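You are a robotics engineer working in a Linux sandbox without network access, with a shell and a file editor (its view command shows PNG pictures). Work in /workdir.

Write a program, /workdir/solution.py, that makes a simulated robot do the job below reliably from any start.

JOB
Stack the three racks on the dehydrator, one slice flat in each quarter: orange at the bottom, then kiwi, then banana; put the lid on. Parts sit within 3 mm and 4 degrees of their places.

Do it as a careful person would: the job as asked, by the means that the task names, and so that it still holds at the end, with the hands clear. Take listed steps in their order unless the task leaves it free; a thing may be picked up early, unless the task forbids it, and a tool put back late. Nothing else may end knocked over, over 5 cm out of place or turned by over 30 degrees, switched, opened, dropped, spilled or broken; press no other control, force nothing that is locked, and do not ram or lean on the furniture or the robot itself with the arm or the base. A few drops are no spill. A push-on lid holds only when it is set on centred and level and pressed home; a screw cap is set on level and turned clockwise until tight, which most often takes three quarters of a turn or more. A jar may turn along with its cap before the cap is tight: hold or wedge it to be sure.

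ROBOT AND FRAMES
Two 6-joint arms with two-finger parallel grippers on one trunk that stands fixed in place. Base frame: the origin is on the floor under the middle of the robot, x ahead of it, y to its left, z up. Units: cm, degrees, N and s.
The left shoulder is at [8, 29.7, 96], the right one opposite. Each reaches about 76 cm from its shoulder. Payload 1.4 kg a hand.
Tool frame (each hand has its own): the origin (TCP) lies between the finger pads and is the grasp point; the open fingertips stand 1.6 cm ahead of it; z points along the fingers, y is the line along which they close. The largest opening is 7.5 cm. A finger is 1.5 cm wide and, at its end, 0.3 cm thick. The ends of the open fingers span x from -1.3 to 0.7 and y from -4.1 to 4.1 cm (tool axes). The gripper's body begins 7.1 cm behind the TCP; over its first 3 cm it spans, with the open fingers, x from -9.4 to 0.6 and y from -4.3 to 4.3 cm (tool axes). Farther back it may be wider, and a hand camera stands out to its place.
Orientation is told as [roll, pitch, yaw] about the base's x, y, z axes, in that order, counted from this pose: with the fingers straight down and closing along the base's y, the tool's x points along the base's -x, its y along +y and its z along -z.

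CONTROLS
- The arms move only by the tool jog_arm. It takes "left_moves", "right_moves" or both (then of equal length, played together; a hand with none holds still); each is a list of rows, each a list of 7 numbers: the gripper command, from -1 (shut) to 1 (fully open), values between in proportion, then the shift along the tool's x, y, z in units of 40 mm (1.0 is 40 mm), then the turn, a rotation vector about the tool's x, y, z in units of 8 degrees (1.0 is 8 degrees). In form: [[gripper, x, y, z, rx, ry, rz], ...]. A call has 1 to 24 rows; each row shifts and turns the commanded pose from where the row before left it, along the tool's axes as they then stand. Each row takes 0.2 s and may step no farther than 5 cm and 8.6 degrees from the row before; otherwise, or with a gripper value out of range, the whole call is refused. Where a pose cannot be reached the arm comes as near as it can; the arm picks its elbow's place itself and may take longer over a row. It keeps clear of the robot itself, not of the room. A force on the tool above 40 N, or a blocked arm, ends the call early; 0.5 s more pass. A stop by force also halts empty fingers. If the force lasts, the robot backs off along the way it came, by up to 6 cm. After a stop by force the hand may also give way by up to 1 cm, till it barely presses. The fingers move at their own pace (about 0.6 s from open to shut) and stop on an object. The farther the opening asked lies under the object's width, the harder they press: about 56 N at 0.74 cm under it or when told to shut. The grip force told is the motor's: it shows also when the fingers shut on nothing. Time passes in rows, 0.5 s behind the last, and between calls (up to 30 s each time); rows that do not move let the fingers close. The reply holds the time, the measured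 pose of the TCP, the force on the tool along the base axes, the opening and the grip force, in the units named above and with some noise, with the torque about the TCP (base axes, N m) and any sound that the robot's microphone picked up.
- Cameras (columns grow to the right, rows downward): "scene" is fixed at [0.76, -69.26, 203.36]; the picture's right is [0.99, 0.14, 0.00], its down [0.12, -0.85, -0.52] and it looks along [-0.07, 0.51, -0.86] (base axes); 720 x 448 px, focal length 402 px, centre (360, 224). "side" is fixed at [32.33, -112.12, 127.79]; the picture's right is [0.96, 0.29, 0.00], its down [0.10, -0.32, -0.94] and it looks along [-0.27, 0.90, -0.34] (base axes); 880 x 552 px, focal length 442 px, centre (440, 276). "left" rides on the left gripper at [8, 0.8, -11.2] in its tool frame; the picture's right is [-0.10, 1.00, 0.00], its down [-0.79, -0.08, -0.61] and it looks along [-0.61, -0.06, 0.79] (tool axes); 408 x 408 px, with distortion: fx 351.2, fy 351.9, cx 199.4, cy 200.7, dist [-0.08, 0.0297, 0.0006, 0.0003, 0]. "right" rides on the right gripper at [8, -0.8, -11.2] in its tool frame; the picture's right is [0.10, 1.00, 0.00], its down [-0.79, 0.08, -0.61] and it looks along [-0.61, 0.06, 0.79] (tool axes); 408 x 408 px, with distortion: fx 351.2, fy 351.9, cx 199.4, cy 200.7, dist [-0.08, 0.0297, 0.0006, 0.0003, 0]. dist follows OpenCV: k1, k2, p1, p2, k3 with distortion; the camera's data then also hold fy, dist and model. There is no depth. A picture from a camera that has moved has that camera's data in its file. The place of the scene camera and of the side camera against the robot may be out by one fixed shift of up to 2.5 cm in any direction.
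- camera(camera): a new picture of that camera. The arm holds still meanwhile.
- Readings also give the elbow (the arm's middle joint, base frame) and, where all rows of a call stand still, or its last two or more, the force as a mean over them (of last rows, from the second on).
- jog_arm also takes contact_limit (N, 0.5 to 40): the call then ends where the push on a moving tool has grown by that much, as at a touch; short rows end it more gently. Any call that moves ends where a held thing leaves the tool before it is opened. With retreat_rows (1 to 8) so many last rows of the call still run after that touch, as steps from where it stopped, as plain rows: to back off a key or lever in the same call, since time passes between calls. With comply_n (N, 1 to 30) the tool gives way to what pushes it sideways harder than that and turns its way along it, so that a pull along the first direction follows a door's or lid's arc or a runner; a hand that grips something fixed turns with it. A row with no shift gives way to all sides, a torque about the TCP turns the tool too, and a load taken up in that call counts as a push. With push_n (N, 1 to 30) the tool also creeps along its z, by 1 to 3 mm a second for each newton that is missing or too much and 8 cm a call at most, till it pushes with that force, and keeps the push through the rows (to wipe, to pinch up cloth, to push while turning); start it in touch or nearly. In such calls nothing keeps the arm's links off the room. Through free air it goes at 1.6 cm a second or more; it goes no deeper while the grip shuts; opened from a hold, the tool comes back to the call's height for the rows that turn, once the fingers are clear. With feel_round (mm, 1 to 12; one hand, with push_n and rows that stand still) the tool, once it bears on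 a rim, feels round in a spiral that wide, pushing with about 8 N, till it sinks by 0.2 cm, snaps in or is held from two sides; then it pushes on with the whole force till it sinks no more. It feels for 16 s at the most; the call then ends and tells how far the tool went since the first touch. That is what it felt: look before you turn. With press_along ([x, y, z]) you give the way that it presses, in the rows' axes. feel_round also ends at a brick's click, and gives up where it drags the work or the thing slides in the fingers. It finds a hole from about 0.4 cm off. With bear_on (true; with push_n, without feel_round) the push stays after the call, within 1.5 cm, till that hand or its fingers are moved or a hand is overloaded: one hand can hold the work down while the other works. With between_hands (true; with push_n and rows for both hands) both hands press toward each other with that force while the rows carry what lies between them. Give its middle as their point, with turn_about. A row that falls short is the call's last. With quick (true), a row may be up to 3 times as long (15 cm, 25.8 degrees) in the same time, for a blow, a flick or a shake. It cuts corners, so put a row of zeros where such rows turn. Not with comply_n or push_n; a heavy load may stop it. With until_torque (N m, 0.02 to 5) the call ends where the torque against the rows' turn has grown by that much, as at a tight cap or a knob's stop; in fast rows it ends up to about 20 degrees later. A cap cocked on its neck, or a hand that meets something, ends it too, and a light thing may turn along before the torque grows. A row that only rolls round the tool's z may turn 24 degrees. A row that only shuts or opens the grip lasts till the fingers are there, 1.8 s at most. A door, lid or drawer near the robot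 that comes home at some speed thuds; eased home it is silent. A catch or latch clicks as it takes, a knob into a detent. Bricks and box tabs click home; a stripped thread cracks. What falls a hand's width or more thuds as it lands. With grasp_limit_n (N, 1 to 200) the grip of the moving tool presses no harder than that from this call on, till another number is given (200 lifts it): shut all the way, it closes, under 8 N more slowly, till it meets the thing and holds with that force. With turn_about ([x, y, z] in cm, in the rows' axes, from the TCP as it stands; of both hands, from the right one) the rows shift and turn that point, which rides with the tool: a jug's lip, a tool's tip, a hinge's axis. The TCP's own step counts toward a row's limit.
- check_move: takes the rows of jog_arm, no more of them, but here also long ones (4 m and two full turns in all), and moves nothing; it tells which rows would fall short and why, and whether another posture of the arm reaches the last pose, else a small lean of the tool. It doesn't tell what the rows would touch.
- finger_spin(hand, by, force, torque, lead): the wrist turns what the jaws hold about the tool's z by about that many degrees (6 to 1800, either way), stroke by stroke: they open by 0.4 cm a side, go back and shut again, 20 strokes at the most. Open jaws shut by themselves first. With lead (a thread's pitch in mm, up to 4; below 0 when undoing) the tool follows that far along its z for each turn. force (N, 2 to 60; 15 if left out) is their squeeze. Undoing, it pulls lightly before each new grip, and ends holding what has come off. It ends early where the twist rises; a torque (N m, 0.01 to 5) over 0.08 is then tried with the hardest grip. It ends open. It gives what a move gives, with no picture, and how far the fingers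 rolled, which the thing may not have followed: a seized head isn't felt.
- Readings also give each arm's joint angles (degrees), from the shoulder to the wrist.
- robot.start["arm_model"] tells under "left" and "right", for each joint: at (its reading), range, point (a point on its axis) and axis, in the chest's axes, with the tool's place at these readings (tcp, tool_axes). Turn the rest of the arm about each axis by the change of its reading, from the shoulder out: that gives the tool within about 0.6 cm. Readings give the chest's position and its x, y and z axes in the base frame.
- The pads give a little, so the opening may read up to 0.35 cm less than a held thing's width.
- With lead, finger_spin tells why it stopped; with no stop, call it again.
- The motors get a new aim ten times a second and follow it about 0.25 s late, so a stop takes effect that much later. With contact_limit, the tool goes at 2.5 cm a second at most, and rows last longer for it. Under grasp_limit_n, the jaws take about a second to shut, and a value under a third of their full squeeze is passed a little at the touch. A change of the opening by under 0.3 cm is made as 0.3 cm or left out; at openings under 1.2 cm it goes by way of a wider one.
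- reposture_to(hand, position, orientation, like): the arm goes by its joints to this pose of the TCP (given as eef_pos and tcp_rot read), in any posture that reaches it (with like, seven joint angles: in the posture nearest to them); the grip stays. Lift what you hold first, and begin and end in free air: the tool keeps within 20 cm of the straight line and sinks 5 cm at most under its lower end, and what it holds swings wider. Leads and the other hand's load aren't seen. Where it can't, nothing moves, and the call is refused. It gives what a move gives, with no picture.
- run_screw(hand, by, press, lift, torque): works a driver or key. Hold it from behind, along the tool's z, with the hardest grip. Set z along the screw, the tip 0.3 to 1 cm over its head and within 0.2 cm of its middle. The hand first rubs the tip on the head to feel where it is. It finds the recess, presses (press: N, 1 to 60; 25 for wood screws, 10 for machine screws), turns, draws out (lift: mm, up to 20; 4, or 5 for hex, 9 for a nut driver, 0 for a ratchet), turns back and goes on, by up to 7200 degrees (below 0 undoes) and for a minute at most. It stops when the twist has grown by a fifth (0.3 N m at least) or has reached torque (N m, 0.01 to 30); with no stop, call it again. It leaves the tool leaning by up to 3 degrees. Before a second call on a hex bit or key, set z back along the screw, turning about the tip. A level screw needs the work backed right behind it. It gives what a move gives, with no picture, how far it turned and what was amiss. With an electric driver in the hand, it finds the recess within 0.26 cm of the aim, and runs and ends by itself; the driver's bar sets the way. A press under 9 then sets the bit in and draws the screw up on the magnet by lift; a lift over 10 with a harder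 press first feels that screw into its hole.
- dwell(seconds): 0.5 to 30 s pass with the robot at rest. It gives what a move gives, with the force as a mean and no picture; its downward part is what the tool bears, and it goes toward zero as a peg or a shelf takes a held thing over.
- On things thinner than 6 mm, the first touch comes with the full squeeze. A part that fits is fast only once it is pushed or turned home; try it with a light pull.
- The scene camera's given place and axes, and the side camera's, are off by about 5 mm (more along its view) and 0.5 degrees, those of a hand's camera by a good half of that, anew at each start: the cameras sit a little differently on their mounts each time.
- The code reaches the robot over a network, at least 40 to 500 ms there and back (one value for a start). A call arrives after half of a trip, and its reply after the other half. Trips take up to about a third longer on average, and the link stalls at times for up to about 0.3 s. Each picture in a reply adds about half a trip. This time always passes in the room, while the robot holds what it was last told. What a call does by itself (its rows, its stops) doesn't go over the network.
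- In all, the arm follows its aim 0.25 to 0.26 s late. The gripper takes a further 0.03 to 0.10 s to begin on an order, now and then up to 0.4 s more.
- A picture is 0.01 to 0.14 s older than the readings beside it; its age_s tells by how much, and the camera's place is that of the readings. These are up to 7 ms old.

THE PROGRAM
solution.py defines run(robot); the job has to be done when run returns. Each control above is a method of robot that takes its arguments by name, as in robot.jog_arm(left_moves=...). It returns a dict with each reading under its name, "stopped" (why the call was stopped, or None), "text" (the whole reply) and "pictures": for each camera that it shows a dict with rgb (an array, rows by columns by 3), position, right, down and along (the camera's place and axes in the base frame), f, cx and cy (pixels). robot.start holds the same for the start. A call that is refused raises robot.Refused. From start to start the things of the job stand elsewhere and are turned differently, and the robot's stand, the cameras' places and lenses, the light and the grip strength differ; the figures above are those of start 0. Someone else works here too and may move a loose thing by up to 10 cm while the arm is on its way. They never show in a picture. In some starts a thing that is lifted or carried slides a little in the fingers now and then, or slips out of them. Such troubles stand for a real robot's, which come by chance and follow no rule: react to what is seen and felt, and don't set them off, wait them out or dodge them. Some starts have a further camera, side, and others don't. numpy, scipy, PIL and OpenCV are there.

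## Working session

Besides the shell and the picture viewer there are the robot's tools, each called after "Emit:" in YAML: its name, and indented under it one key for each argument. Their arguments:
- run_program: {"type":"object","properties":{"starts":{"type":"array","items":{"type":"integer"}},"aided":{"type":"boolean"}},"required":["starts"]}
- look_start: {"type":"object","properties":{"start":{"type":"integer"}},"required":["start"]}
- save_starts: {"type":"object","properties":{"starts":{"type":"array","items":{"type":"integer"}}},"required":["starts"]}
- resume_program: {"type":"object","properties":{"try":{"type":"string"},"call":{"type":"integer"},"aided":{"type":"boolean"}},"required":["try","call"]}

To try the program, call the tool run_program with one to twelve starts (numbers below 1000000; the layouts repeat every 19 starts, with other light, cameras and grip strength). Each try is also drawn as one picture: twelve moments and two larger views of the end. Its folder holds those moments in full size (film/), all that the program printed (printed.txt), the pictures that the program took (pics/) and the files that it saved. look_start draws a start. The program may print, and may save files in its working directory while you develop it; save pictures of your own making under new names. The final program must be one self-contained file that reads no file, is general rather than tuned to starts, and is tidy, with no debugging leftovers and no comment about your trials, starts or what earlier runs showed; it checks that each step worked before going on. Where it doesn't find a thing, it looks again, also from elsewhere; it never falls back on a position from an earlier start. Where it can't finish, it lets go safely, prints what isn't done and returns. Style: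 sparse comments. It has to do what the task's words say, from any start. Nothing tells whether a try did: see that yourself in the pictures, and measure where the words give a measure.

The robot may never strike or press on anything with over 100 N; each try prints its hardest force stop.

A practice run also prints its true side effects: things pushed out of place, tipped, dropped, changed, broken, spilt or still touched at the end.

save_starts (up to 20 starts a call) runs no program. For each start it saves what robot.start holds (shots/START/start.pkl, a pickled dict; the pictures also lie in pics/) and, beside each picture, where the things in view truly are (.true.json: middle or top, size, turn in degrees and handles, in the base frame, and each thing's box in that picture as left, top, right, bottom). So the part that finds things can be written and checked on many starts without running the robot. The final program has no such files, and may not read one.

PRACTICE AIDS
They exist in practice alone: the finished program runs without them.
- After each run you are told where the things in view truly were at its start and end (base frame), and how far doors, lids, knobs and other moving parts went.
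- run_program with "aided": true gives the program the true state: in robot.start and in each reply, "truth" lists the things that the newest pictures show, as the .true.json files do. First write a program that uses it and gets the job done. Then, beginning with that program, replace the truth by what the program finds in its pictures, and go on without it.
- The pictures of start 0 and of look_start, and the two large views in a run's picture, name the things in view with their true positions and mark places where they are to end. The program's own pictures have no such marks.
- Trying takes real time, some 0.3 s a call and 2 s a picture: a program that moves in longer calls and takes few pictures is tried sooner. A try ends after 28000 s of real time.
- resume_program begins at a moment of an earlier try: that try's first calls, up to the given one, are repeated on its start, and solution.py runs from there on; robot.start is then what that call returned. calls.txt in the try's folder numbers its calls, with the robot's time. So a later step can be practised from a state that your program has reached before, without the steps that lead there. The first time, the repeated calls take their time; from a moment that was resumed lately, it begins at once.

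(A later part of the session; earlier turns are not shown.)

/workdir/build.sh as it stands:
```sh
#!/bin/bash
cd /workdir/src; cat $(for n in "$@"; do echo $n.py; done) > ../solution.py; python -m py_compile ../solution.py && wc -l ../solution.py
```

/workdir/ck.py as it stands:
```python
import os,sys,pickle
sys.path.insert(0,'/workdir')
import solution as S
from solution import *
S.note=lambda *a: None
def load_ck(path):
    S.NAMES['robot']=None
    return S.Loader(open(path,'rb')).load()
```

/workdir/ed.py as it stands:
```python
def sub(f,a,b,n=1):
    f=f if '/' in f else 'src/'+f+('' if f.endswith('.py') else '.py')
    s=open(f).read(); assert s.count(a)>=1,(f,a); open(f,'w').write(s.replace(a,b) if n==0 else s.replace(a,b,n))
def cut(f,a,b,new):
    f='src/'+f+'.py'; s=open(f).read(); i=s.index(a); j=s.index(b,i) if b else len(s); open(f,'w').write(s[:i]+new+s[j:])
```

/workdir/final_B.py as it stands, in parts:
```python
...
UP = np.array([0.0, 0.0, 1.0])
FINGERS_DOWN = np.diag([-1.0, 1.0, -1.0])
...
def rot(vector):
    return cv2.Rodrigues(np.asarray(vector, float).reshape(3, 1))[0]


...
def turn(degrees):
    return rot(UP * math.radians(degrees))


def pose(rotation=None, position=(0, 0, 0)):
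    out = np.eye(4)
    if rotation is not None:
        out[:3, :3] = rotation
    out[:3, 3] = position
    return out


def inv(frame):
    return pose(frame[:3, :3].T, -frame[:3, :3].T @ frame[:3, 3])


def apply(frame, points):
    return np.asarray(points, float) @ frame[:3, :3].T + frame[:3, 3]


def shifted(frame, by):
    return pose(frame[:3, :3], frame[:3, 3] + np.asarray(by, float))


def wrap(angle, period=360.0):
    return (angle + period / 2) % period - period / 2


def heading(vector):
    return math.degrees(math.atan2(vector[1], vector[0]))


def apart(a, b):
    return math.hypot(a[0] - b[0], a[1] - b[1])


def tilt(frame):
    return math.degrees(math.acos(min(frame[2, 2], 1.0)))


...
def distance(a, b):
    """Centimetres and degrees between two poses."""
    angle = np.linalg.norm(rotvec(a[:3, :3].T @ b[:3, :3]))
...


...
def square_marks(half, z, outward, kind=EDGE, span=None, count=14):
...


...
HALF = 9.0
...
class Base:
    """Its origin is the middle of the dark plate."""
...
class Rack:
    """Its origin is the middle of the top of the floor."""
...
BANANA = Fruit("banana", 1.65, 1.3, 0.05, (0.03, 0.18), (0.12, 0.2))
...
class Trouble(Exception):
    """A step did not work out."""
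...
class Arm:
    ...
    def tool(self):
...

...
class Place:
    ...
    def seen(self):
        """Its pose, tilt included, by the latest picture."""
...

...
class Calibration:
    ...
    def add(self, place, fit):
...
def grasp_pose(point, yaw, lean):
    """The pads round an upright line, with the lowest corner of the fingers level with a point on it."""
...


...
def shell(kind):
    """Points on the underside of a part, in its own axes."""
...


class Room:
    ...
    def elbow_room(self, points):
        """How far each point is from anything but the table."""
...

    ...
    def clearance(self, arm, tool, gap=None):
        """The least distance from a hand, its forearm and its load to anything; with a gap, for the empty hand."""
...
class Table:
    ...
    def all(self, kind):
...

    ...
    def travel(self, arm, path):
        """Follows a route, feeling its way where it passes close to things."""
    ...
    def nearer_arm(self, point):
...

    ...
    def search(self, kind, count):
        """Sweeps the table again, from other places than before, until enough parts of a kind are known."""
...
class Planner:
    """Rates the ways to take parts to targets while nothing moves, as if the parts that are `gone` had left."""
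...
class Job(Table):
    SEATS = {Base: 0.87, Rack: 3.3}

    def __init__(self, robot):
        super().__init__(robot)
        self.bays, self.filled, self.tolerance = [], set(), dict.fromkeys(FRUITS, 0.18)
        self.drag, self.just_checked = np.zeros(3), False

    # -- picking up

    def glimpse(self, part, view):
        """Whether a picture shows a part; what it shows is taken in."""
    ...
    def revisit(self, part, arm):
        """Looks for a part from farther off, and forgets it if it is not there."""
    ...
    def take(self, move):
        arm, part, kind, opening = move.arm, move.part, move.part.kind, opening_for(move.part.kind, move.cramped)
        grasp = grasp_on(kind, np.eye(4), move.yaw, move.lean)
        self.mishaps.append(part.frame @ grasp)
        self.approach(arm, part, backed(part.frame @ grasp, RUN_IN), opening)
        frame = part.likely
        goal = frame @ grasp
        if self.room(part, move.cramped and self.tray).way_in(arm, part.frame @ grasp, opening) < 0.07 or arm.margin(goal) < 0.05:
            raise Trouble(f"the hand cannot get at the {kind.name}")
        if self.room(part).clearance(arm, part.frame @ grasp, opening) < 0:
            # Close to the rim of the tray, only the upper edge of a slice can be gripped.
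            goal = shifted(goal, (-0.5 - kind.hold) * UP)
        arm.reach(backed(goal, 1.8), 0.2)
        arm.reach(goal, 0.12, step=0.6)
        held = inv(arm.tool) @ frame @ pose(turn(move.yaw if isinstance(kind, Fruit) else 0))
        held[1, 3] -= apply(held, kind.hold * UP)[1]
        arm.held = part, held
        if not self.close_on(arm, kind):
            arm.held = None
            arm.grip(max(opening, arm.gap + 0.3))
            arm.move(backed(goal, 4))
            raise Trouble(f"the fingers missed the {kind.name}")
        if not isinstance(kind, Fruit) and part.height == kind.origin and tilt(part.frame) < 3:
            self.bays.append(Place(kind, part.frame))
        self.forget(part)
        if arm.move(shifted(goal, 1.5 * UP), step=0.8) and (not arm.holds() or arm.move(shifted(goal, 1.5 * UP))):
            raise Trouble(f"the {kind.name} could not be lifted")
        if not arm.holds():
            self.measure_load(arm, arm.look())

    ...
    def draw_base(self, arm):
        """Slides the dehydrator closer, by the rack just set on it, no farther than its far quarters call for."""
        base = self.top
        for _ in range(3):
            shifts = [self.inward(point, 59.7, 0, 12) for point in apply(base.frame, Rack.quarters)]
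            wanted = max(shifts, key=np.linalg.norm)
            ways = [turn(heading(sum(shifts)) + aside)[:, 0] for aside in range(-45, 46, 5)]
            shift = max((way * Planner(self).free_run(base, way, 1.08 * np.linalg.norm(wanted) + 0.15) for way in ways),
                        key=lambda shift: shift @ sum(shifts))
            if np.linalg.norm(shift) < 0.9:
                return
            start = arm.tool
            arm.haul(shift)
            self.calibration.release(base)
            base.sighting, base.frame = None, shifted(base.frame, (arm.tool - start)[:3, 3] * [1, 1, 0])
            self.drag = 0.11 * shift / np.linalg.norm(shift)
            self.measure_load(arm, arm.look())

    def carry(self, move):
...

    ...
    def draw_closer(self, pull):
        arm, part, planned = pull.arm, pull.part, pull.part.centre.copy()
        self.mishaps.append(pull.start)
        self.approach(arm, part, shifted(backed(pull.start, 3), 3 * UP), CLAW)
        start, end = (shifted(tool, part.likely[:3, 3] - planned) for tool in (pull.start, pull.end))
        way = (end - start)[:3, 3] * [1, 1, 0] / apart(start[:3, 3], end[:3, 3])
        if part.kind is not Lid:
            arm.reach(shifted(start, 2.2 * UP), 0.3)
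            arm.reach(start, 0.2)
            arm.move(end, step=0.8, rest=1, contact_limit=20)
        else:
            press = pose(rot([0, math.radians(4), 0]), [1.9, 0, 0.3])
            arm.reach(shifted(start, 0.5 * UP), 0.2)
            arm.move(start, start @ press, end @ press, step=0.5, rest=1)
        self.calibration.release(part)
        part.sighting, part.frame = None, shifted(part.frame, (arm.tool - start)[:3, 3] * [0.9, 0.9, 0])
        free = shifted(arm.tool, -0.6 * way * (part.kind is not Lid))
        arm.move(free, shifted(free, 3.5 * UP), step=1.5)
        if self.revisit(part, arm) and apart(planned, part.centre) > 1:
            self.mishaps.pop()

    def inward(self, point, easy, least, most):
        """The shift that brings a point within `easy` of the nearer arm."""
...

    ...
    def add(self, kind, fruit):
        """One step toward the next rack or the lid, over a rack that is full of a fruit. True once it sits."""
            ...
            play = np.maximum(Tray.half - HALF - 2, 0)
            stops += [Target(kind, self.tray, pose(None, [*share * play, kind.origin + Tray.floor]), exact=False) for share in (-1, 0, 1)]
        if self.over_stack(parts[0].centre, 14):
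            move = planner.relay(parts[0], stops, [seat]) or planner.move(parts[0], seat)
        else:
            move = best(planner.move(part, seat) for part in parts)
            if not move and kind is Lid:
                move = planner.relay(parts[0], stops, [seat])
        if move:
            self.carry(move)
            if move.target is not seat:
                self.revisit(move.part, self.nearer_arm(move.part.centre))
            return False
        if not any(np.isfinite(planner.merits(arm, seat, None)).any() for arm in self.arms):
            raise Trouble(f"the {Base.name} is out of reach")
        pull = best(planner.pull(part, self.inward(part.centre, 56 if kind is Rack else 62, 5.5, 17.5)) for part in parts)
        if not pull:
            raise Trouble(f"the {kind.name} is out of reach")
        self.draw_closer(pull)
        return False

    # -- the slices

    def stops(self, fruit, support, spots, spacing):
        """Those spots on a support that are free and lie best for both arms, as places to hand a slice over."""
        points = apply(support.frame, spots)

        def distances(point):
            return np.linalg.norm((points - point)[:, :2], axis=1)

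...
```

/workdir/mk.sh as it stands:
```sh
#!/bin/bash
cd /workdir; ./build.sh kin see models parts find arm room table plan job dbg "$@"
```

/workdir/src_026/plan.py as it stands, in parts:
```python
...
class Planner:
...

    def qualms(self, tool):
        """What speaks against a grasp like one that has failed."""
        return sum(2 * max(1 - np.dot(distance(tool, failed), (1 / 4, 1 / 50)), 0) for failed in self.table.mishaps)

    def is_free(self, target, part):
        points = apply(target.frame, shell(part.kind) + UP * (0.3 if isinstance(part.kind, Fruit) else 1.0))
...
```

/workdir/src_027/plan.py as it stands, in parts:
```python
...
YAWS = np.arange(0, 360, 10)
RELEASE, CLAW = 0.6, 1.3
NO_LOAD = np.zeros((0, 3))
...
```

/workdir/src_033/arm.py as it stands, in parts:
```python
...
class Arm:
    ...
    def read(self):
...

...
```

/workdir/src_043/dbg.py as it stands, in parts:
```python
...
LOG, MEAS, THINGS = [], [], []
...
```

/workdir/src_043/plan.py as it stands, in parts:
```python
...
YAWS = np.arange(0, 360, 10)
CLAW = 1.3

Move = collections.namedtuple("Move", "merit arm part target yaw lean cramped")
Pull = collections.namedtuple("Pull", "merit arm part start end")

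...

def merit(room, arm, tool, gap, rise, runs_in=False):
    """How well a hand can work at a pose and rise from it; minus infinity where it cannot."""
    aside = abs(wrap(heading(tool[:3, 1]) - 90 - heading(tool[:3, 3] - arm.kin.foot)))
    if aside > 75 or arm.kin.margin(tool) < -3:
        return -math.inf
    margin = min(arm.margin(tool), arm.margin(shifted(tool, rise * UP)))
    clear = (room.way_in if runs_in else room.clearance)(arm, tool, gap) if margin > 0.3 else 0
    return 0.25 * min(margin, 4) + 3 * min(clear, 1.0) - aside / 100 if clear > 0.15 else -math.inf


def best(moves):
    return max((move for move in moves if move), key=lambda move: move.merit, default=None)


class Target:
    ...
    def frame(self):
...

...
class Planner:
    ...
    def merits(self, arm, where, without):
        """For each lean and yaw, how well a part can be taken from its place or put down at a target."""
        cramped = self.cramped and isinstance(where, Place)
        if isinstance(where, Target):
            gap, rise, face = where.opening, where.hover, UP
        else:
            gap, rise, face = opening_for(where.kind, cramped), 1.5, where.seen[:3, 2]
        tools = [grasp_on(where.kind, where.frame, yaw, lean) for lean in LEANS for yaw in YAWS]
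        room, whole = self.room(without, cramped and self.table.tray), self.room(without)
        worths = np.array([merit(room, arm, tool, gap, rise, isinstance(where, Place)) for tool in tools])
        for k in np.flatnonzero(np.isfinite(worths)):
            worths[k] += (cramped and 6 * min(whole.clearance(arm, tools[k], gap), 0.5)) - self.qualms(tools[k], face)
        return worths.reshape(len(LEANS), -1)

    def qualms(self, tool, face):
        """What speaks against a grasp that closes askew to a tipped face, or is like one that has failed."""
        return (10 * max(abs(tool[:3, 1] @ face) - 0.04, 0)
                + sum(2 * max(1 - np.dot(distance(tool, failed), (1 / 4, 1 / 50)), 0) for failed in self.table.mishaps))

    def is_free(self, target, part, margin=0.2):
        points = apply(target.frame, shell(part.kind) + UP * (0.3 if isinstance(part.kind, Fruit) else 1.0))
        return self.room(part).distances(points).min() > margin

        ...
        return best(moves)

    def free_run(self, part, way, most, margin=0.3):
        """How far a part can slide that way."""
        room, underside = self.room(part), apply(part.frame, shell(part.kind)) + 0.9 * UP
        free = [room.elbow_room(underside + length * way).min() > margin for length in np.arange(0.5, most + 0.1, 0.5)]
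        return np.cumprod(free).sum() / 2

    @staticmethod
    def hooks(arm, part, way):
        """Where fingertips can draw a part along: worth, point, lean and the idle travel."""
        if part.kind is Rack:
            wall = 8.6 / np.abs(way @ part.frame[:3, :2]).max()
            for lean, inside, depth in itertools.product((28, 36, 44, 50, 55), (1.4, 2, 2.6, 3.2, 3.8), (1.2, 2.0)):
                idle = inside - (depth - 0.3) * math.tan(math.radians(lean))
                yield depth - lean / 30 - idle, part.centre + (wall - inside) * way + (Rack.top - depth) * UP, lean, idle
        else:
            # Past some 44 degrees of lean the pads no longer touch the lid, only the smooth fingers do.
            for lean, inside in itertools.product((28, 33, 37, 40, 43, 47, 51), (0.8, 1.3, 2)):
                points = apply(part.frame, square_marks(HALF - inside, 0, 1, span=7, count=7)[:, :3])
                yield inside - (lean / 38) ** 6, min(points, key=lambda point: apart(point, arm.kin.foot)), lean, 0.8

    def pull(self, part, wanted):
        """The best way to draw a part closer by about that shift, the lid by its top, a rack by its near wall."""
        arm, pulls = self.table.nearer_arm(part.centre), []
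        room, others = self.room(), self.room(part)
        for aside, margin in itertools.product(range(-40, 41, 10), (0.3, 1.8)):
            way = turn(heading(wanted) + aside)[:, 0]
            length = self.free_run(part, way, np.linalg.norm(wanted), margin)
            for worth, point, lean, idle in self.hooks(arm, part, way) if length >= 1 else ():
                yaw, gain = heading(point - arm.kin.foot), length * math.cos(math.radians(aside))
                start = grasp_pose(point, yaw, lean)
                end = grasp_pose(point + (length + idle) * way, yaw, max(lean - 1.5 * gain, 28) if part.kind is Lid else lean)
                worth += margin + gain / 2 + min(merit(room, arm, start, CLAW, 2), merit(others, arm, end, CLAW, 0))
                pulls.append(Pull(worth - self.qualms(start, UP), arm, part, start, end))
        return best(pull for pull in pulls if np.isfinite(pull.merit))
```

```bash
cd /workdir && cat > u4.py <<'E'
from ed import *
cut('plan','def merit(room','def best(','''def ease(room, arm, tool, gap, rise, runs_in=False):
    """How well a hand can work at a pose and rise from it; minus infinity where it cannot."""
    margin = min(arm.margin(tool), arm.margin(shifted(tool, rise * UP))) if arm.kin.margin(tool) > -3 else 0
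    clear = (room.way_in if runs_in else room.clearance)(arm, tool, gap) if margin > 0.3 else 0
    return 0.25 * min(margin, 4) + 3 * min(clear, 1.0) if clear > 0.15 else -math.inf


def merit(room, arm, tool, *how):
    """The ease of a grasp, less for a hand that is turned aside from its arm."""
    aside = abs(wrap(heading(tool[:3, 1]) - 90 - heading(tool[:3, 3] - arm.kin.foot)))
    return ease(room, arm, tool, *how) - aside / 100 if aside <= 75 else -math.inf


''')
sub('plan','"merit arm part start end"','"merit arm part start end roll"')
s=open('src/plan.py').read()
s=s[:s.index('    @staticmethod\n    def hooks')]+'''    @staticmethod
    def hooks(arm, part, way):
        """Where fingertips can draw a part along: worth, point, lean, roll and the idle travel."""
        if part.kind is Rack:
            wall = 8.6 / np.abs(way @ part.frame[:3, :2]).max()
            for lean, inside, depth in itertools.product((28, 36, 44, 50, 55), (1.4, 2, 2.6, 3.2, 3.8), (1.2, 2.0)):
                idle = inside - (depth - 0.3) * math.tan(math.radians(lean))
                yield depth - lean / 30 - idle, part.centre + (wall - inside) * way + (Rack.top - depth) * UP, lean, 0, idle
        else:
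            # Fingertips that lean any flatter slide over the lid; a hand on its side reaches a little farther.
            for inside in (0.8, 1.3, 2):
                points = apply(part.frame, square_marks(HALF - inside, 0, 1, span=8.3 - inside, count=7)[:, :3])
                point = min(points, key=lambda point: apart(point, arm.kin.foot))
                for lean, roll in itertools.product((28, 33, 37, 40, 42), (0, -90, 90)):
                    yield inside - (lean / 38) ** 6 - abs(roll) / 60, point, lean, roll, 0.8

    def pull(self, part, wanted):
        """The best way to draw a part closer by about that shift, the lid by its top, a rack by its near wall."""
        arm, pulls = self.table.nearer_arm(part.centre), []
        room, others = self.room(), self.room(part)
        for aside, margin in itertools.product(range(-40, 41, 10), (0.3, 1.8)):
            way = turn(heading(wanted) + aside)[:, 0]
            length = self.free_run(part, way, np.linalg.norm(wanted), margin)
            for worth, point, lean, roll, idle in self.hooks(arm, part, way) if length >= 1 else ():
                yaw, gain, roll = heading(point - arm.kin.foot), length * math.cos(math.radians(aside)), pose(turn(roll))
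                start = grasp_pose(point, yaw, lean) @ roll
                end = grasp_pose(point + (length + idle) * way, yaw, max(lean - 1.5 * gain, 28) if part.kind is Lid else lean) @ roll
                worth += margin + gain / 2 + min(ease(room, arm, start, CLAW, 2), ease(others, arm, end, CLAW, 0))
                pulls.append(Pull(worth - self.qualms(start), arm, part, start, end, roll))
        return best(pull for pull in pulls if np.isfinite(pull.merit))
'''
open('src/plan.py','w').write(s)
sub('plan','''            worths[k] += (cramped and 6 * min(whole.clearance(arm, tools[k], gap), 0.5)) - self.qualms(tools[k], face)
''','''            askew = max(abs(tools[k][:3, 1] @ face) - 0.04, 0)
            worths[k] += (cramped and 6 * min(whole.clearance(arm, tools[k], gap), 0.5)) - 10 * askew - self.qualms(tools[k])
''')
cut('plan','    def qualms','    def is_free','''    def qualms(self, tool):
        """What speaks against a pose for being like those that have failed."""
        return sum(2 * max(1 - np.dot(distance(tool, failed), (1 / 4, 1 / 50)), 0) for failed in self.table.mishaps)

''')
sub('plan','CLAW = 1.3','CLAW = 0.6')
sub('job','''        frame = part.likely
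''','''        frame = part.likely if arm.margin(part.likely @ grasp) > 0.1 else part.frame.copy()
''')
sub('job','press = pose(rot([0, math.radians(4), 0]), [1.9, 0, 0.3])','press = inv(pull.roll) @ pose(rot([0, math.radians(4), 0]), [1.9, 0, 0.3]) @ pull.roll')
sub('job','''        if self.revisit(part, arm) and apart(planned, part.centre) > 1:
            self.mishaps.pop()
''','''        if self.revisit(part, arm) and (part.centre - planned) @ way < 0.5:
            raise Trouble(f"the {part.kind.name} did not come closer")
        self.mishaps.pop()
''')
sub('job','self.drag = 0.11 * shift / np.linalg.norm(shift)','self.drag = turn(base.yaw) @ np.clip(turn(-base.yaw) @ shift, -self.PLAY, self.PLAY)')
sub('job','''    SEATS = {Base: 0.87, Rack: 3.3}
''','''    SEATS = {Base: 0.87, Rack: 3.3}
    PLAY = 0.1
''')
cut('job','''        if move:
            self.carry(move)
            if move.target is not seat''','    # -- the slices','''        if not move and not any(np.isfinite(planner.merits(arm, seat, None)).any() for arm in self.arms):
            raise Trouble(f"the {Base.name} is out of reach")
        if not move or apart(move.arm.kin.foot, move.part.centre) > 69.5:
            easy = 56 if kind is Rack else 62
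            move = best([move, *(planner.pull(part, self.inward(part.centre, easy, 5.5, 17.5)) for part in parts)])
        if not move:
            raise Trouble(f"the {kind.name} is out of reach")
        if isinstance(move, Pull):
            self.draw_closer(move)
        else:
            self.carry(move)
            if move.target is not seat:
                self.revisit(move.part, self.nearer_arm(move.part.centre))
        return False

''')
E
python3 u4.py && ./mk.sh && grep -h -E "MOVE (lid|rack)" runs/04[13]_start*/notes.txt runs/03[78]_start*/notes.txt | awk '$9>44' | cut -c1-130; grep -h -A3 -E "PULL (lid|rack)" runs/04[13]_start*/notes.txt | grep -E "PULL|drawn" | cut -d']' -f2- | paste - - | cut -c1-130
```

```text
2411 ../solution.py
[709 1158 p140] MOVE lid right 4.69 lean 52 [ 73.22 -16.15  75.59] to [ 49.31 -15.22  76.06]  False
[546 938 p116] MOVE lid right 6.03 lean 56 [ 76.71 -17.88  75.44] to [52.17 -5.43 75.85]  False
[550 886 p111] MOVE lid right 6.24 lean 52 [70.74 -6.03 75.4 ] to [47.97 -1.96 75.87]  False
[578 1177 p118] MOVE lid right 4.76 lean 52 [ 71.88 -17.16  75.48] to [ 48.94 -15.63  76.01]  False
[641 1243 p126] MOVE lid right 5.78 lean 52 [ 73.76 -23.51  75.47] to [ 47.78 -11.12  75.96]  False
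[681 1373 p143] MOVE lid right 4.31 lean 56 [ 74.37 -32.22  75.29] to [ 51.06 -22.68  75.57]  False
[519 944 p113] MOVE lid right 6.22 lean 56 [73.32 -7.32 75.4 ] to [49.54  1.   75.75]  False
[483 794 p113] MOVE lid left 6.42 lean 56 [71.52  3.94 75.45] to [50.28  6.76 75.92]  False
[552 1012 p117] MOVE lid right 6.15 lean 56 [ 75.21 -12.13  75.51] to [51.91 -3.97 75.98]  False
[556 981 p120] MOVE lid left 4.94 lean 56 [72.64  3.91 75.46] to [50.76  3.39 75.8 ]  False
[560 998 p122] MOVE lid left 3.03 lean 56 [72.7   4.07 75.39] to [50.76  3.39 75.8 ]  False
[564 1015 p124] MOVE lid left 1.28 lean 56 [72.71  4.17 75.37] to [50.76  3.39 75.8 ]  False
[568 1032 p126] MOVE lid left -0.51 lean 56 [72.71  4.24 75.34] to [50.76  3.39 75.8 ]  False
[538 982 p112] MOVE lid right 6.23 lean 48 [ 70.15 -17.62  75.64] to [48.55  3.37 76.06]  False
[460 751 p102] MOVE lid left 6.58 lean 56 [76.6  21.21 75.66] to [ 8.98 79.46 75.39]  False
[665 1188 p129] MOVE lid right 4.64 lean 52 [ 73.09 -16.17  75.76] to [ 49.28 -15.03  76.24]  False
[711 1309 p146] MOVE lid right 5.44 lean 56 [ 76.46 -18.12  75.38] to [51.94 -5.44 75.82]  False
[486 805 p104] MOVE lid right 6.24 lean 52 [70.63 -6.03 75.45] to [47.96 -1.83 75.89]  False
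[823 1482 p157] MOVE lid right 4.70 lean 56 [ 74.45 -33.07  75.58] to [48.06 23.97 74.85]  False
[733 1281 p138] MOVE lid right 4.63 lean 52 [ 73.19 -15.65  75.46] to [ 49.53 -14.98  75.94]  False
[759 1332 p141] MOVE lid right 4.56 lean 52 [ 70.95 -15.81  75.3 ] to [ 49.53 -14.98  75.94]  False
[609 1027 p121] MOVE lid right 5.89 lean 56 [ 74.8  -12.69  75.7 ] to [51.32 -4.48 76.2 ]  False
[513 895 p116] MOVE lid left 6.43 lean 56 [71.1   4.22 75.51] to [50.95  3.52 75.88]  False
[494 930 p111] MOVE lid right 6.61 lean 48 [ 70.72 -20.15  75.92] to [48.85  3.26 76.21]  False
[560 1005 p114] MOVE lid right 4.86 lean 52 [ 71.76 -16.99  75.42] to [ 48.52 -15.37  75.88]  False
[591 1062 p118] MOVE lid right 4.87 lean 52 [ 71.04 -17.03  75.41] to [ 48.52 -15.37  75.88]  False
[62 148 p25] MOVE rack left 3.70 lean 48 [56.09 24.71 74.73] to [66.35  0.12 82.53]  True
[78 176 p28] MOVE rack left 3.43 lean 48 [56.77 48.98 74.6 ] to [66.36  0.14 82.4 ]  True
[899 1434 p157] MOVE lid right 4.36 lean 56 [ 73.82 -37.53  75.12] to [ 51.4  -21.48  75.45]  False
[609 1164 p121] MOVE lid right 5.78 lean 56 [ 73.97 -23.56  74.88] to [ 47.74 -11.14  75.36]  False
[736 1240 p139] MOVE lid right 4.66 lean 52 [ 72.82 -15.95  76.02] to [ 49.15 -15.26  76.5 ]  False
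[652 1091 p126] MOVE lid right 3.85 lean 52 [ 71.74 -17.01  75.55] to [ 48.38 -20.12  76.04]  False
[678 1319 p134] MOVE lid right 4.62 lean 52 [ 73.34 -15.65  75.74] to [ 49.78 -14.91  76.22]  False
[890 1526 p169] MOVE lid right 4.29 lean 56 [ 75.67 -37.64  75.32] to [ 53.35 -21.86  74.97]  False
[900 1558 p172] MOVE lid right 4.30 lean 52 [ 74.72 -37.82  74.67] to [ 53.35 -21.86  74.97]  False
[918 1620 p177] MOVE lid right 4.25 lean 56 [ 74.16 -31.86  75.35] to [ 49.52 -21.34  75.31]  False
[928 1651 p179] MOVE lid right 4.25 lean 52 [ 73.58 -31.58  74.57] to [ 49.52 -21.34  75.31]  False
[768 1310 p155] MOVE lid right 3.92 lean 56 [ 72.86 -40.37  75.59] to [ 50.43 -26.14  75.54]  False
[760 1351 p162] MOVE lid right 3.96 lean 56 [ 74.04 -32.02  75.55] to [ 50.4  -21.85  75.35]  False
[456 808 p105] MOVE lid left 6.57 lean 56 [76.74 21.72 75.84] to [ 8.6  79.33 75.67]  False
[668 1310 p136] MOVE lid right 5.36 lean 56 [ 76.73 -17.36  75.25] to [51.95 -5.43 75.86]  False
[519 885 p112] MOVE lid right 6.25 lean 52 [70.77 -6.08 75.3 ] to [48.08 -1.69 75.8 ]  False
[937 1683 p184] MOVE lid right 4.24 lean 56 [ 74.7  -33.88  76.15] to [ 51.49 -22.94  75.56]  False
[947 1716 p187] MOVE lid right 4.24 lean 52 [ 73.95 -34.01  74.96] to [ 51.49 -22.94  75.56]  False
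 PULL rack [75.41 58.21 74.47] [-17.48  -7.11   0.  ] 55.00	 drawn [-15.74  -6.62  -0.02]
 PULL rack [77.66 29.46 74.42] [-14.89   8.75   0.  ] 50.00	 drawn [-13.61   8.35  -0.01]
 PULL rack [70.93 63.75 74.39] [-18.62  -2.44   0.  ] 50.00	 drawn [-17.25  -1.78  -0.  ]
 PULL rack [49.32 84.78 74.35] [-11.25 -10.01   0.  ] 44.00	 drawn [-10.69  -8.87   0.04]
 PULL rack [72.93 43.6  74.27] [-13.87  -2.82   0.  ] 44.00	 drawn [-11.43  -2.58  -0.  ]
 PULL lid [ 78.08 -16.45  75.32] [-1.74 -2.15  0.02] 40.00	 drawn [-1.38 -1.42  0.12]
 PULL rack [76.54 43.22 74.22] [-17.66  -0.19   0.  ] 44.00	 drawn [-15.81  -0.     0.01]
 PULL rack [52.18 88.76 74.87] [-11.29 -14.37   0.  ] 55.00	 drawn [-10.39 -13.74  -0.02]
 PULL rack [65.2  62.82 74.69] [-13.89  -2.2    0.  ] 36.00	 drawn [-11.81  -1.33   0.01]
 PULL rack [74.78 34.56 74.38] [-15.13  -1.     0.  ] 44.00	 drawn [-13.53  -0.35   0.01]
 PULL rack [78.19 26.01 73.39] [-17.75   0.98   0.  ] 50.00	 drawn [-15.51   1.3   -0.  ]
 PULL lid [ 78.8  -35.24  74.98] [-5.46  5.41  0.07] 43.00	 PULL lid [ 77.74 -35.46  75.19] [-4.39  4.39  0.05] 40.00
 drawn [-3.36  3.27  0.1 ]	 PULL rack [40.67 88.04 74.65] [ -7.21 -12.08   0.  ] 36.00
 drawn [ -6.04 -10.51  -0.01]	 PULL rack [73.08 52.45 74.15] [-16.47  -2.47   0.  ] 44.00
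 drawn [-14.43  -1.71   0.01]	 PULL lid [75.61 -3.7  75.26] [-2.97 -5.46  0.06] 43.00
 drawn [-2.31 -3.59  0.14]	 PULL rack [70.83 55.13 74.33] [-15.36  -3.04   0.  ] 44.00
 drawn [-13.29  -2.13   0.  ]	 PULL lid [73.03  2.38 75.45] [-1.96  2.59  0.02] 37.00
 drawn [-1.52  1.57  0.  ]	 PULL rack [64.78 72.62 74.37] [-16.78  -8.16   0.  ] 44.00
 drawn [-15.    -7.77  -0.02]	 PULL rack [78.21 40.62 74.33] [-18.39   3.78   0.  ] 50.00
 drawn [-16.63   3.8   -0.  ]	 PULL lid [ 78.7  -19.21  75.45] [-9.46 -7.62  0.05] 37.00
 drawn [-9.21 -5.48  0.09]	 PULL rack [73.32 40.56 74.33] [-13.99  -2.19   0.  ] 44.00
 drawn [-12.18  -1.1   -0.  ]	 PULL rack [67.48 58.18 74.19] [-13.22  -3.45   0.  ] 44.00
 drawn [-11.32  -2.31   0.03]	 PULL lid [75.63  2.42 75.31] [-3.13  2.83  0.04] 40.00
 drawn [-2.99  1.5   0.14]	 PULL rack [71.56 58.71 74.48] [-16.79  -4.07   0.  ] 50.00
 drawn [-15.27  -3.21  -0.04]	 PULL lid [ 77.52 -10.14  75.59] [-8.05 -8.37  0.07] 40.00
 drawn [-7.38 -7.48  0.06]	 PULL rack [73.02 43.29 74.2 ] [-13.89  -2.75   0.  ] 44.00
 drawn [-11.46  -2.54   0.04]	 PULL lid [ 77.8  -16.75  75.29] [-1.74 -2.15  0.02] 40.00
 drawn [-1.35 -1.35  0.08]	 PULL rack [76.45 43.17 74.3 ] [-17.66  -0.18   0.  ] 44.00
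 drawn [-15.56   0.48   0.  ]	
```

```bash
cd /workdir && python3 -c "
from ed import *
sub('job','if not move or apart(move.arm.kin.foot, move.part.centre) > 69.5:','if not move or move.merit < 3.5 and apart(move.arm.kin.foot, move.part.centre) > 66:')
" && ./mk.sh && cat mv3.py | head -60; grep -h -E "moved (lid|rack|deh)|lies elsewhere" runs/0{33,37,38,41,43}_start*/notes.txt | cut -d']' -f2- | cut -c1-60 | grep -v -E "orange|kiwi|banana" | awk '{print $1,$2,$3}' | sort | uniq -c | sort -rn | head
```

```text
2411 ../solution.py
from tools import *
import glob
n=0
for d in sorted(glob.glob('runs/0[23]*_start*')):
    try: L=pickle.load(open(d+'/log.pkl','rb'))
    except Exception: continue
    T=[(i,r['truth']) for i,(a,k,r) in enumerate(L) if r.get('truth')]
    if len(T)<60 or L[0][2]['time']>0: continue
    n+=1
    for name in ('base','tray'):
        B=[(i,t['centre']) for i,TT in T for t in TT if name in t['name']]
        if B and np.hypot(*(np.array(B[0][1])-B[-1][1])[:2])>1:
            k=next(i for i,c in B if np.hypot(*(np.array(B[0][1])-c)[:2])>.5)
            print(d[5:],name,k,B[0][1],B[-1][1])
print(n)
     16 TROUBLE the lid
      9 TROUBLE the rack
      6 moved lid [
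      5 moved rack [
      1 moved rack [94.2
      1 moved rack [35.7
      1 moved rack [-80.9
      1 moved rack [-48.8
      1 moved rack [-41.1
      1 moved rack [-34.6
```

```bash
cd /workdir && cat > u5.py <<'E'
from ck import *
import glob,re,time
mode=sys.argv[1]; N=int(sys.argv[2]); only=list(map(int,sys.argv[3:]))
rng=np.random.default_rng(0); seen=set()
class Done(Exception): pass
def carry(self,move): raise Done('ok%d'%move.lean)
def draw(self,pull):
    sh=(pull.end-pull.start)[:3,3]*[1,1,0]; n=np.linalg.norm(sh); pull.part.frame=shifted(pull.part.frame,sh*max(n-0.9,0.3)/n); self.log.append('p%d%s'%(n,'r'*int(pull.roll[0,0]<0.5)))
Job.carry=carry; Job.draw_closer=draw; Job.account_for=lambda *a:None; Job.fill=lambda *a:True
for d in sorted(glob.glob('runs/04[13]_start*')+glob.glob('runs/03[378]_start*'),reverse=True):
    lay=int(d.split('start')[1])%19
    if lay in seen or only and lay not in only: continue
    txt=open(d+'/notes.txt').read(); m=re.search(r'\[(\d+) \d+ p\d+\] (PULL|MOVE) lid',txt)
    if not m: continue
    seen.add(lay)
    c=max(k for k in (int(f.split('ck')[-1][:-4]) for f in glob.glob(d+'/ck*.pkl')) if k<=int(m.group(1)))
    out=[]
    for k in range(N):
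        job=load_ck(f'{d}/ck{c}.pkl'); job.log=[]; lid=job.all(Lid)[0]; lid.sighting=None; d0=apart(lid.centre,job.nearer_arm(lid.centre).kin.foot)
        part=lid if mode=='lid' else job.tray
        base=heading(lid.centre-job.nearer_arm(lid.centre).kin.foot)
        for dist in np.arange(9,2,-1.):
            F=shifted(part.frame,turn(base+(k-(N-1)/2)*150/N)[:,0]*dist)
            if job.room(part).elbow_room(apply(F,shell(part.kind))+0.2*UP).min()>0.5: break
        else: out.append('-'); continue
        part.frame=F
        try:
            for _ in range(8): job.add(Lid,BANANA)
            r='loop'
        except Done as e: r=str(e)
        except Trouble as e: r='FAIL%.0f'%apart(lid.centre,job.nearer_arm(lid.centre).kin.foot)
        out.append('%d:'%dist+''.join(job.log)+r)
    print(lay,'%.1f'%d0,*out,flush=True)
E
(OMP_NUM_THREADS=1 timeout 570 python3 u5.py lid 5 > v/lid.txt 2>&1 &); OMP_NUM_THREADS=1 timeout 570 python3 u5.py tray 5 > v/tray.txt 2>&1; sleep 3; cat v/lid.txt; echo; cat v/tray.txt
```

```text
7 68.9 9:p12ok44 9:p15rok44 9:p16rok48 9:FAIL76 9:FAIL71
6 73.0 9:p16rok52 9:FAIL81 9:FAIL82 9:FAIL81 9:p8rp2ok52
3 68.5 9:p11ok48 9:p15rok48 9:p16rok52 9:p14rok52 9:p8ok52
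2 71.1 9:p14ok52 9:p17rok40 9:p18rok36 9:p17rok32 9:p14ok32
1 74.2 9:p17rok44 9:FAIL82 9:FAIL83 9:FAIL82 9:p17rok52
0 74.9 9:p5ok56 9:p12rok56 9:FAIL83 9:FAIL83 9:FAIL80
18 71.5 9:p14rok52 9:p18rok52 9:FAIL80 9:p15rok52 9:p7rok56

7 68.9 - - - - -
6 73.0 5:FAIL73 3:FAIL73 3:FAIL73 3:p1FAIL72 4:p2ok56
3 68.5 4:FAIL69 - - 3:ok52 3:ok52
2 71.1 9:ok56 9:ok56 6:ok56 5:ok56 5:ok56
1 74.2 9:p3FAIL72 8:p1FAIL74 8:p2FAIL73 4:p10ok56 3:p12ok48
0 74.9 9:p3p1p2ok56 7:FAIL75 4:p1FAIL74 3:p3FAIL73 4:p2FAIL74
18 71.5 3:ok56 - - - -
17 73.5 9:FAIL73 7:FAIL73 3:p12ok48 - -
16 72.5 9:p2ok56 - - - -
15 74.4 5:FAIL74 4:FAIL74 4:p1FAIL74 4:p4FAIL72 3:p5ok56
13 65.0 9:ok40 4:ok40 3:ok40 3:ok40 3:ok40
12 73.0 9:p1p2ok56 8:FAIL73 6:FAIL73 7:p1FAIL72 5:p4ok56
11 54.6 9:ok24 3:ok24 - - -
14 68.1 8:FAIL68 6:ok52 6:ok52 - -
10 67.1 - - - - -
9 63.8 9:ok36 8:ok36 6:ok36 6:ok36 3:ok36
8 61.3 6:ok32 - - - -
5 60.8 9:ok28 4:ok28 3:ok28 3:ok28 -
4 50.5 9:ok12 9:ok12 - - -
```

```bash
cd /workdir && sed -i "s/runs\/0\[23\]\*/runs\/0[234]*/" mv3.py && timeout 570 python3 mv3.py; sed -n '/^class Tray/,/def /p' src/parts.py; grep -E "moved (lid|rack)" runs/0{2,3,4}*_start*/notes.txt | awk -F'[][]' '{split($4,a," "); if (a[1]*a[1]+a[2]*a[2]>400) print $0}' | cut -c6-110 | sed 's/notes.txt//' | head -40
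```

```text
026_start11 base 5 [35.7, 37.0, 78.2] [41.3, 36.1, 78.2]
027_start12 base 97 [56.8, 2.7, 78.2] [54.2, 2.6, 78.2]
027_start3 base 7 [55.7, 9.7, 78.2] [46.6, 9.4, 78.2]
028_start19 base 8 [49.5, 28.6, 78.2] [55.1, 29.4, 78.2]
028_start31 base 87 [56.8, 2.7, 78.2] [53.9, 2.5, 78.2]
029_start31 base 3 [56.8, 2.7, 78.2] [48.1, 1.9, 78.2]
029_start51 base 5 [40.8, 37.3, 78.2] [36.3, 36.1, 78.2]
030_start3 base 7 [55.7, 9.7, 78.2] [64.0, 9.3, 78.2]
032_start0 base 8 [49.5, 28.6, 78.2] [59.0, 28.6, 78.2]
032_start14 base 4 [55.0, 11.9, 78.2] [58.7, 14.4, 78.2]
033_start50 base 98 [56.8, 2.7, 78.2] [54.6, 2.6, 78.2]
034_start69 base 100 [56.8, 2.7, 78.2] [54.1, 2.4, 78.2]
034_start88 base 3 [56.8, 2.7, 78.2] [64.5, 0.3, 78.2]
037_start107 base 101 [56.8, 2.7, 78.2] [54.7, 2.6, 78.2]
037_start126 base 99 [56.8, 2.7, 78.2] [54.3, 2.5, 78.2]
037_start69 base 99 [56.8, 2.7, 78.2] [54.7, 2.5, 78.2]
037_start88 base 3 [56.8, 2.7, 78.2] [54.5, 0.5, 78.2]
038_start126 base 93 [56.8, 2.7, 78.2] [54.0, 2.4, 78.2]
038_start145 base 96 [56.8, 2.7, 78.2] [54.1, 2.4, 78.2]
038_start164 base 93 [56.8, 2.7, 78.2] [54.3, 2.5, 78.2]
038_start183 base 93 [56.8, 2.7, 78.2] [54.5, 2.5, 78.2]
038_start69 base 94 [56.8, 2.7, 78.2] [54.2, 2.3, 78.2]
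043_start221 base 96 [56.8, 2.7, 78.2] [53.9, 2.3, 78.2]
043_start229 base 4 [50.6, 27.7, 78.2] [57.0, 27.1, 78.2]
043_start234 base 4 [53.6, 19.1, 78.2] [58.3, 21.2, 78.2]
185
class Tray:
    """Its origin lies on the table under its middle."""

    name, origin, floor, top = "tray", 0.0, 0.5, 1.3
    half = np.array([15.6, 11.1])
    solids = [block(*half, floor, floor=True), *fence(*half, 0.7, top)]

    @staticmethod
    def colour(rgb):
023_start4/:[77 163 p29] moved rack [ -9.2 -31.4  -0.   -0.   -0.1  -0.2]
023_start6/:[356 567 p84] moved rack [-36.7  -6.6   0.2   0.    0.1  -0. ]
024_start4/:[357 640 p84] moved rack [  6.9 -72.3   0.2  -0.1  -0.1  -0.7]
028_start26/:[509 884 p107] moved lid [18.  58.3  0.1 -0.3 -0.5  4.6]
028_start28/:[64 152 p26] moved rack [ 2.3 28.2 -0.3 -0.  -0.1  0. ]
028_start33/:[62 144 p26] moved rack [ 40.5 -42.8   0.7   0.1  -0.3   0. ]
029_start29/:[64 141 p26] moved rack [ 31.9 -53.7  -0.5   0.1  -0.1   0.8]
032_start2/:[107 213 p35] moved rack [-56.7  32.2  -0.1   0.2   0.1  -0.1]
032_start5/:[270 499 p71] moved rack [ 67.1 -31.5  -0.1   0.   -0.1   1.3]
032_start7/:[169 305 p48] moved rack [ 23.6 -74.3  -0.4   0.1   0.1   0.2]
033_start39/:[250 427 p62] moved rack [-41.1 -29.    0.7  -0.2  -0.1   1.5]
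033_start43/:[64 151 p26] moved rack [ 5.7 59.2  0.1 -0.1 -0.1  0.8]
033_start50/:[63 154 p26] moved rack [-48.8  44.    0.8  -0.1   0.1  -1.4]
034_start46/:[173 344 p49] moved rack [-52.7 -49.2   1.6  -0.3  -0.4   1.4]
034_start67/:[353 743 p79] moved rack [-33.3  53.8   0.3   0.   -0.1   0.1]
034_start69/:[860 1484 p171] moved lid [ -0.5 -85.3   1.5  -0.5  -0.1   0.4]
037_start107/:[64 153 p26] moved rack [-80.9  -3.7   0.9  -0.1  -0.   -0.6]
037_start56/:[62 148 p26] moved rack [-18.1 -47.5  -0.    0.2  -0.1  -0.3]
038_start61/:[61 164 p26] moved rack [-34.6  38.6  -0.4  -0.1  -0.1  -0.3]
038_start63/:[288 612 p65] moved rack [35.7  9.7 -0.4  0.1  0.2  0.5]
041_start223/:[265 567 p58] moved rack [ -8.5 -28.7   0.    0.1  -0.1  -0.2]
043_start221/:[753 1528 p158] moved lid [-36.5 -60.2  -2.7  -0.2   0.2  -1. ]
043_start222/:[206 425 p54] moved rack [94.2 33.1  1.1 -0.3 -0.3 -0.2]
045_start17/:[60 151 p25] moved lid [-88.5  13.6   2.7  -0.4   0.4   0.5]
```

```bash
cd /workdir && for f in runs/0{2,3,4}*_start*/notes.txt; do n=$(grep -c "\] tray \[" $f); [ $n -gt 1 ] && echo $f $(grep "\] tray \[" $f | awk -F'[][]' '{print $4}' | awk '{printf "%.0f,%.0f ",$1,$2}'); done | cut -c6-120 | sed 's/notes.txt//' | head -40
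```

```text
027_start12/ 52,-27 51,-27 52,-27 51,-26 52,-27 51,-27
027_start3/ 50,-21 50,-20 50,-21 50,-20 50,-20 50,-20 50,-21 50,-21 50,-20 50,-21
029_start41/ 49,-20 49,-20
```

```bash
cd /workdir && cat > src/exp27.py <<'E'

_hooks = Planner.hooks
def hooks(arm, part, way):
    odd = int(abs(LOG[0][2]['left_eef_pos'][0] * 100) + .5) % 2
    return [h for h in _hooks(arm, part, way) if part.kind is Rack or h[3] or not odd]
Planner.hooks = staticmethod(hooks)
E
python3 -c "
from ed import *
sub('job','tilt(pose(pull.start[:3, :3] @ FINGERS_DOWN)))','tilt(pose(pull.start[:3, :3] @ FINGERS_DOWN)), pull.roll[1, 0])')
"; ./mk.sh exp27
```

```text
2417 ../solution.py
```

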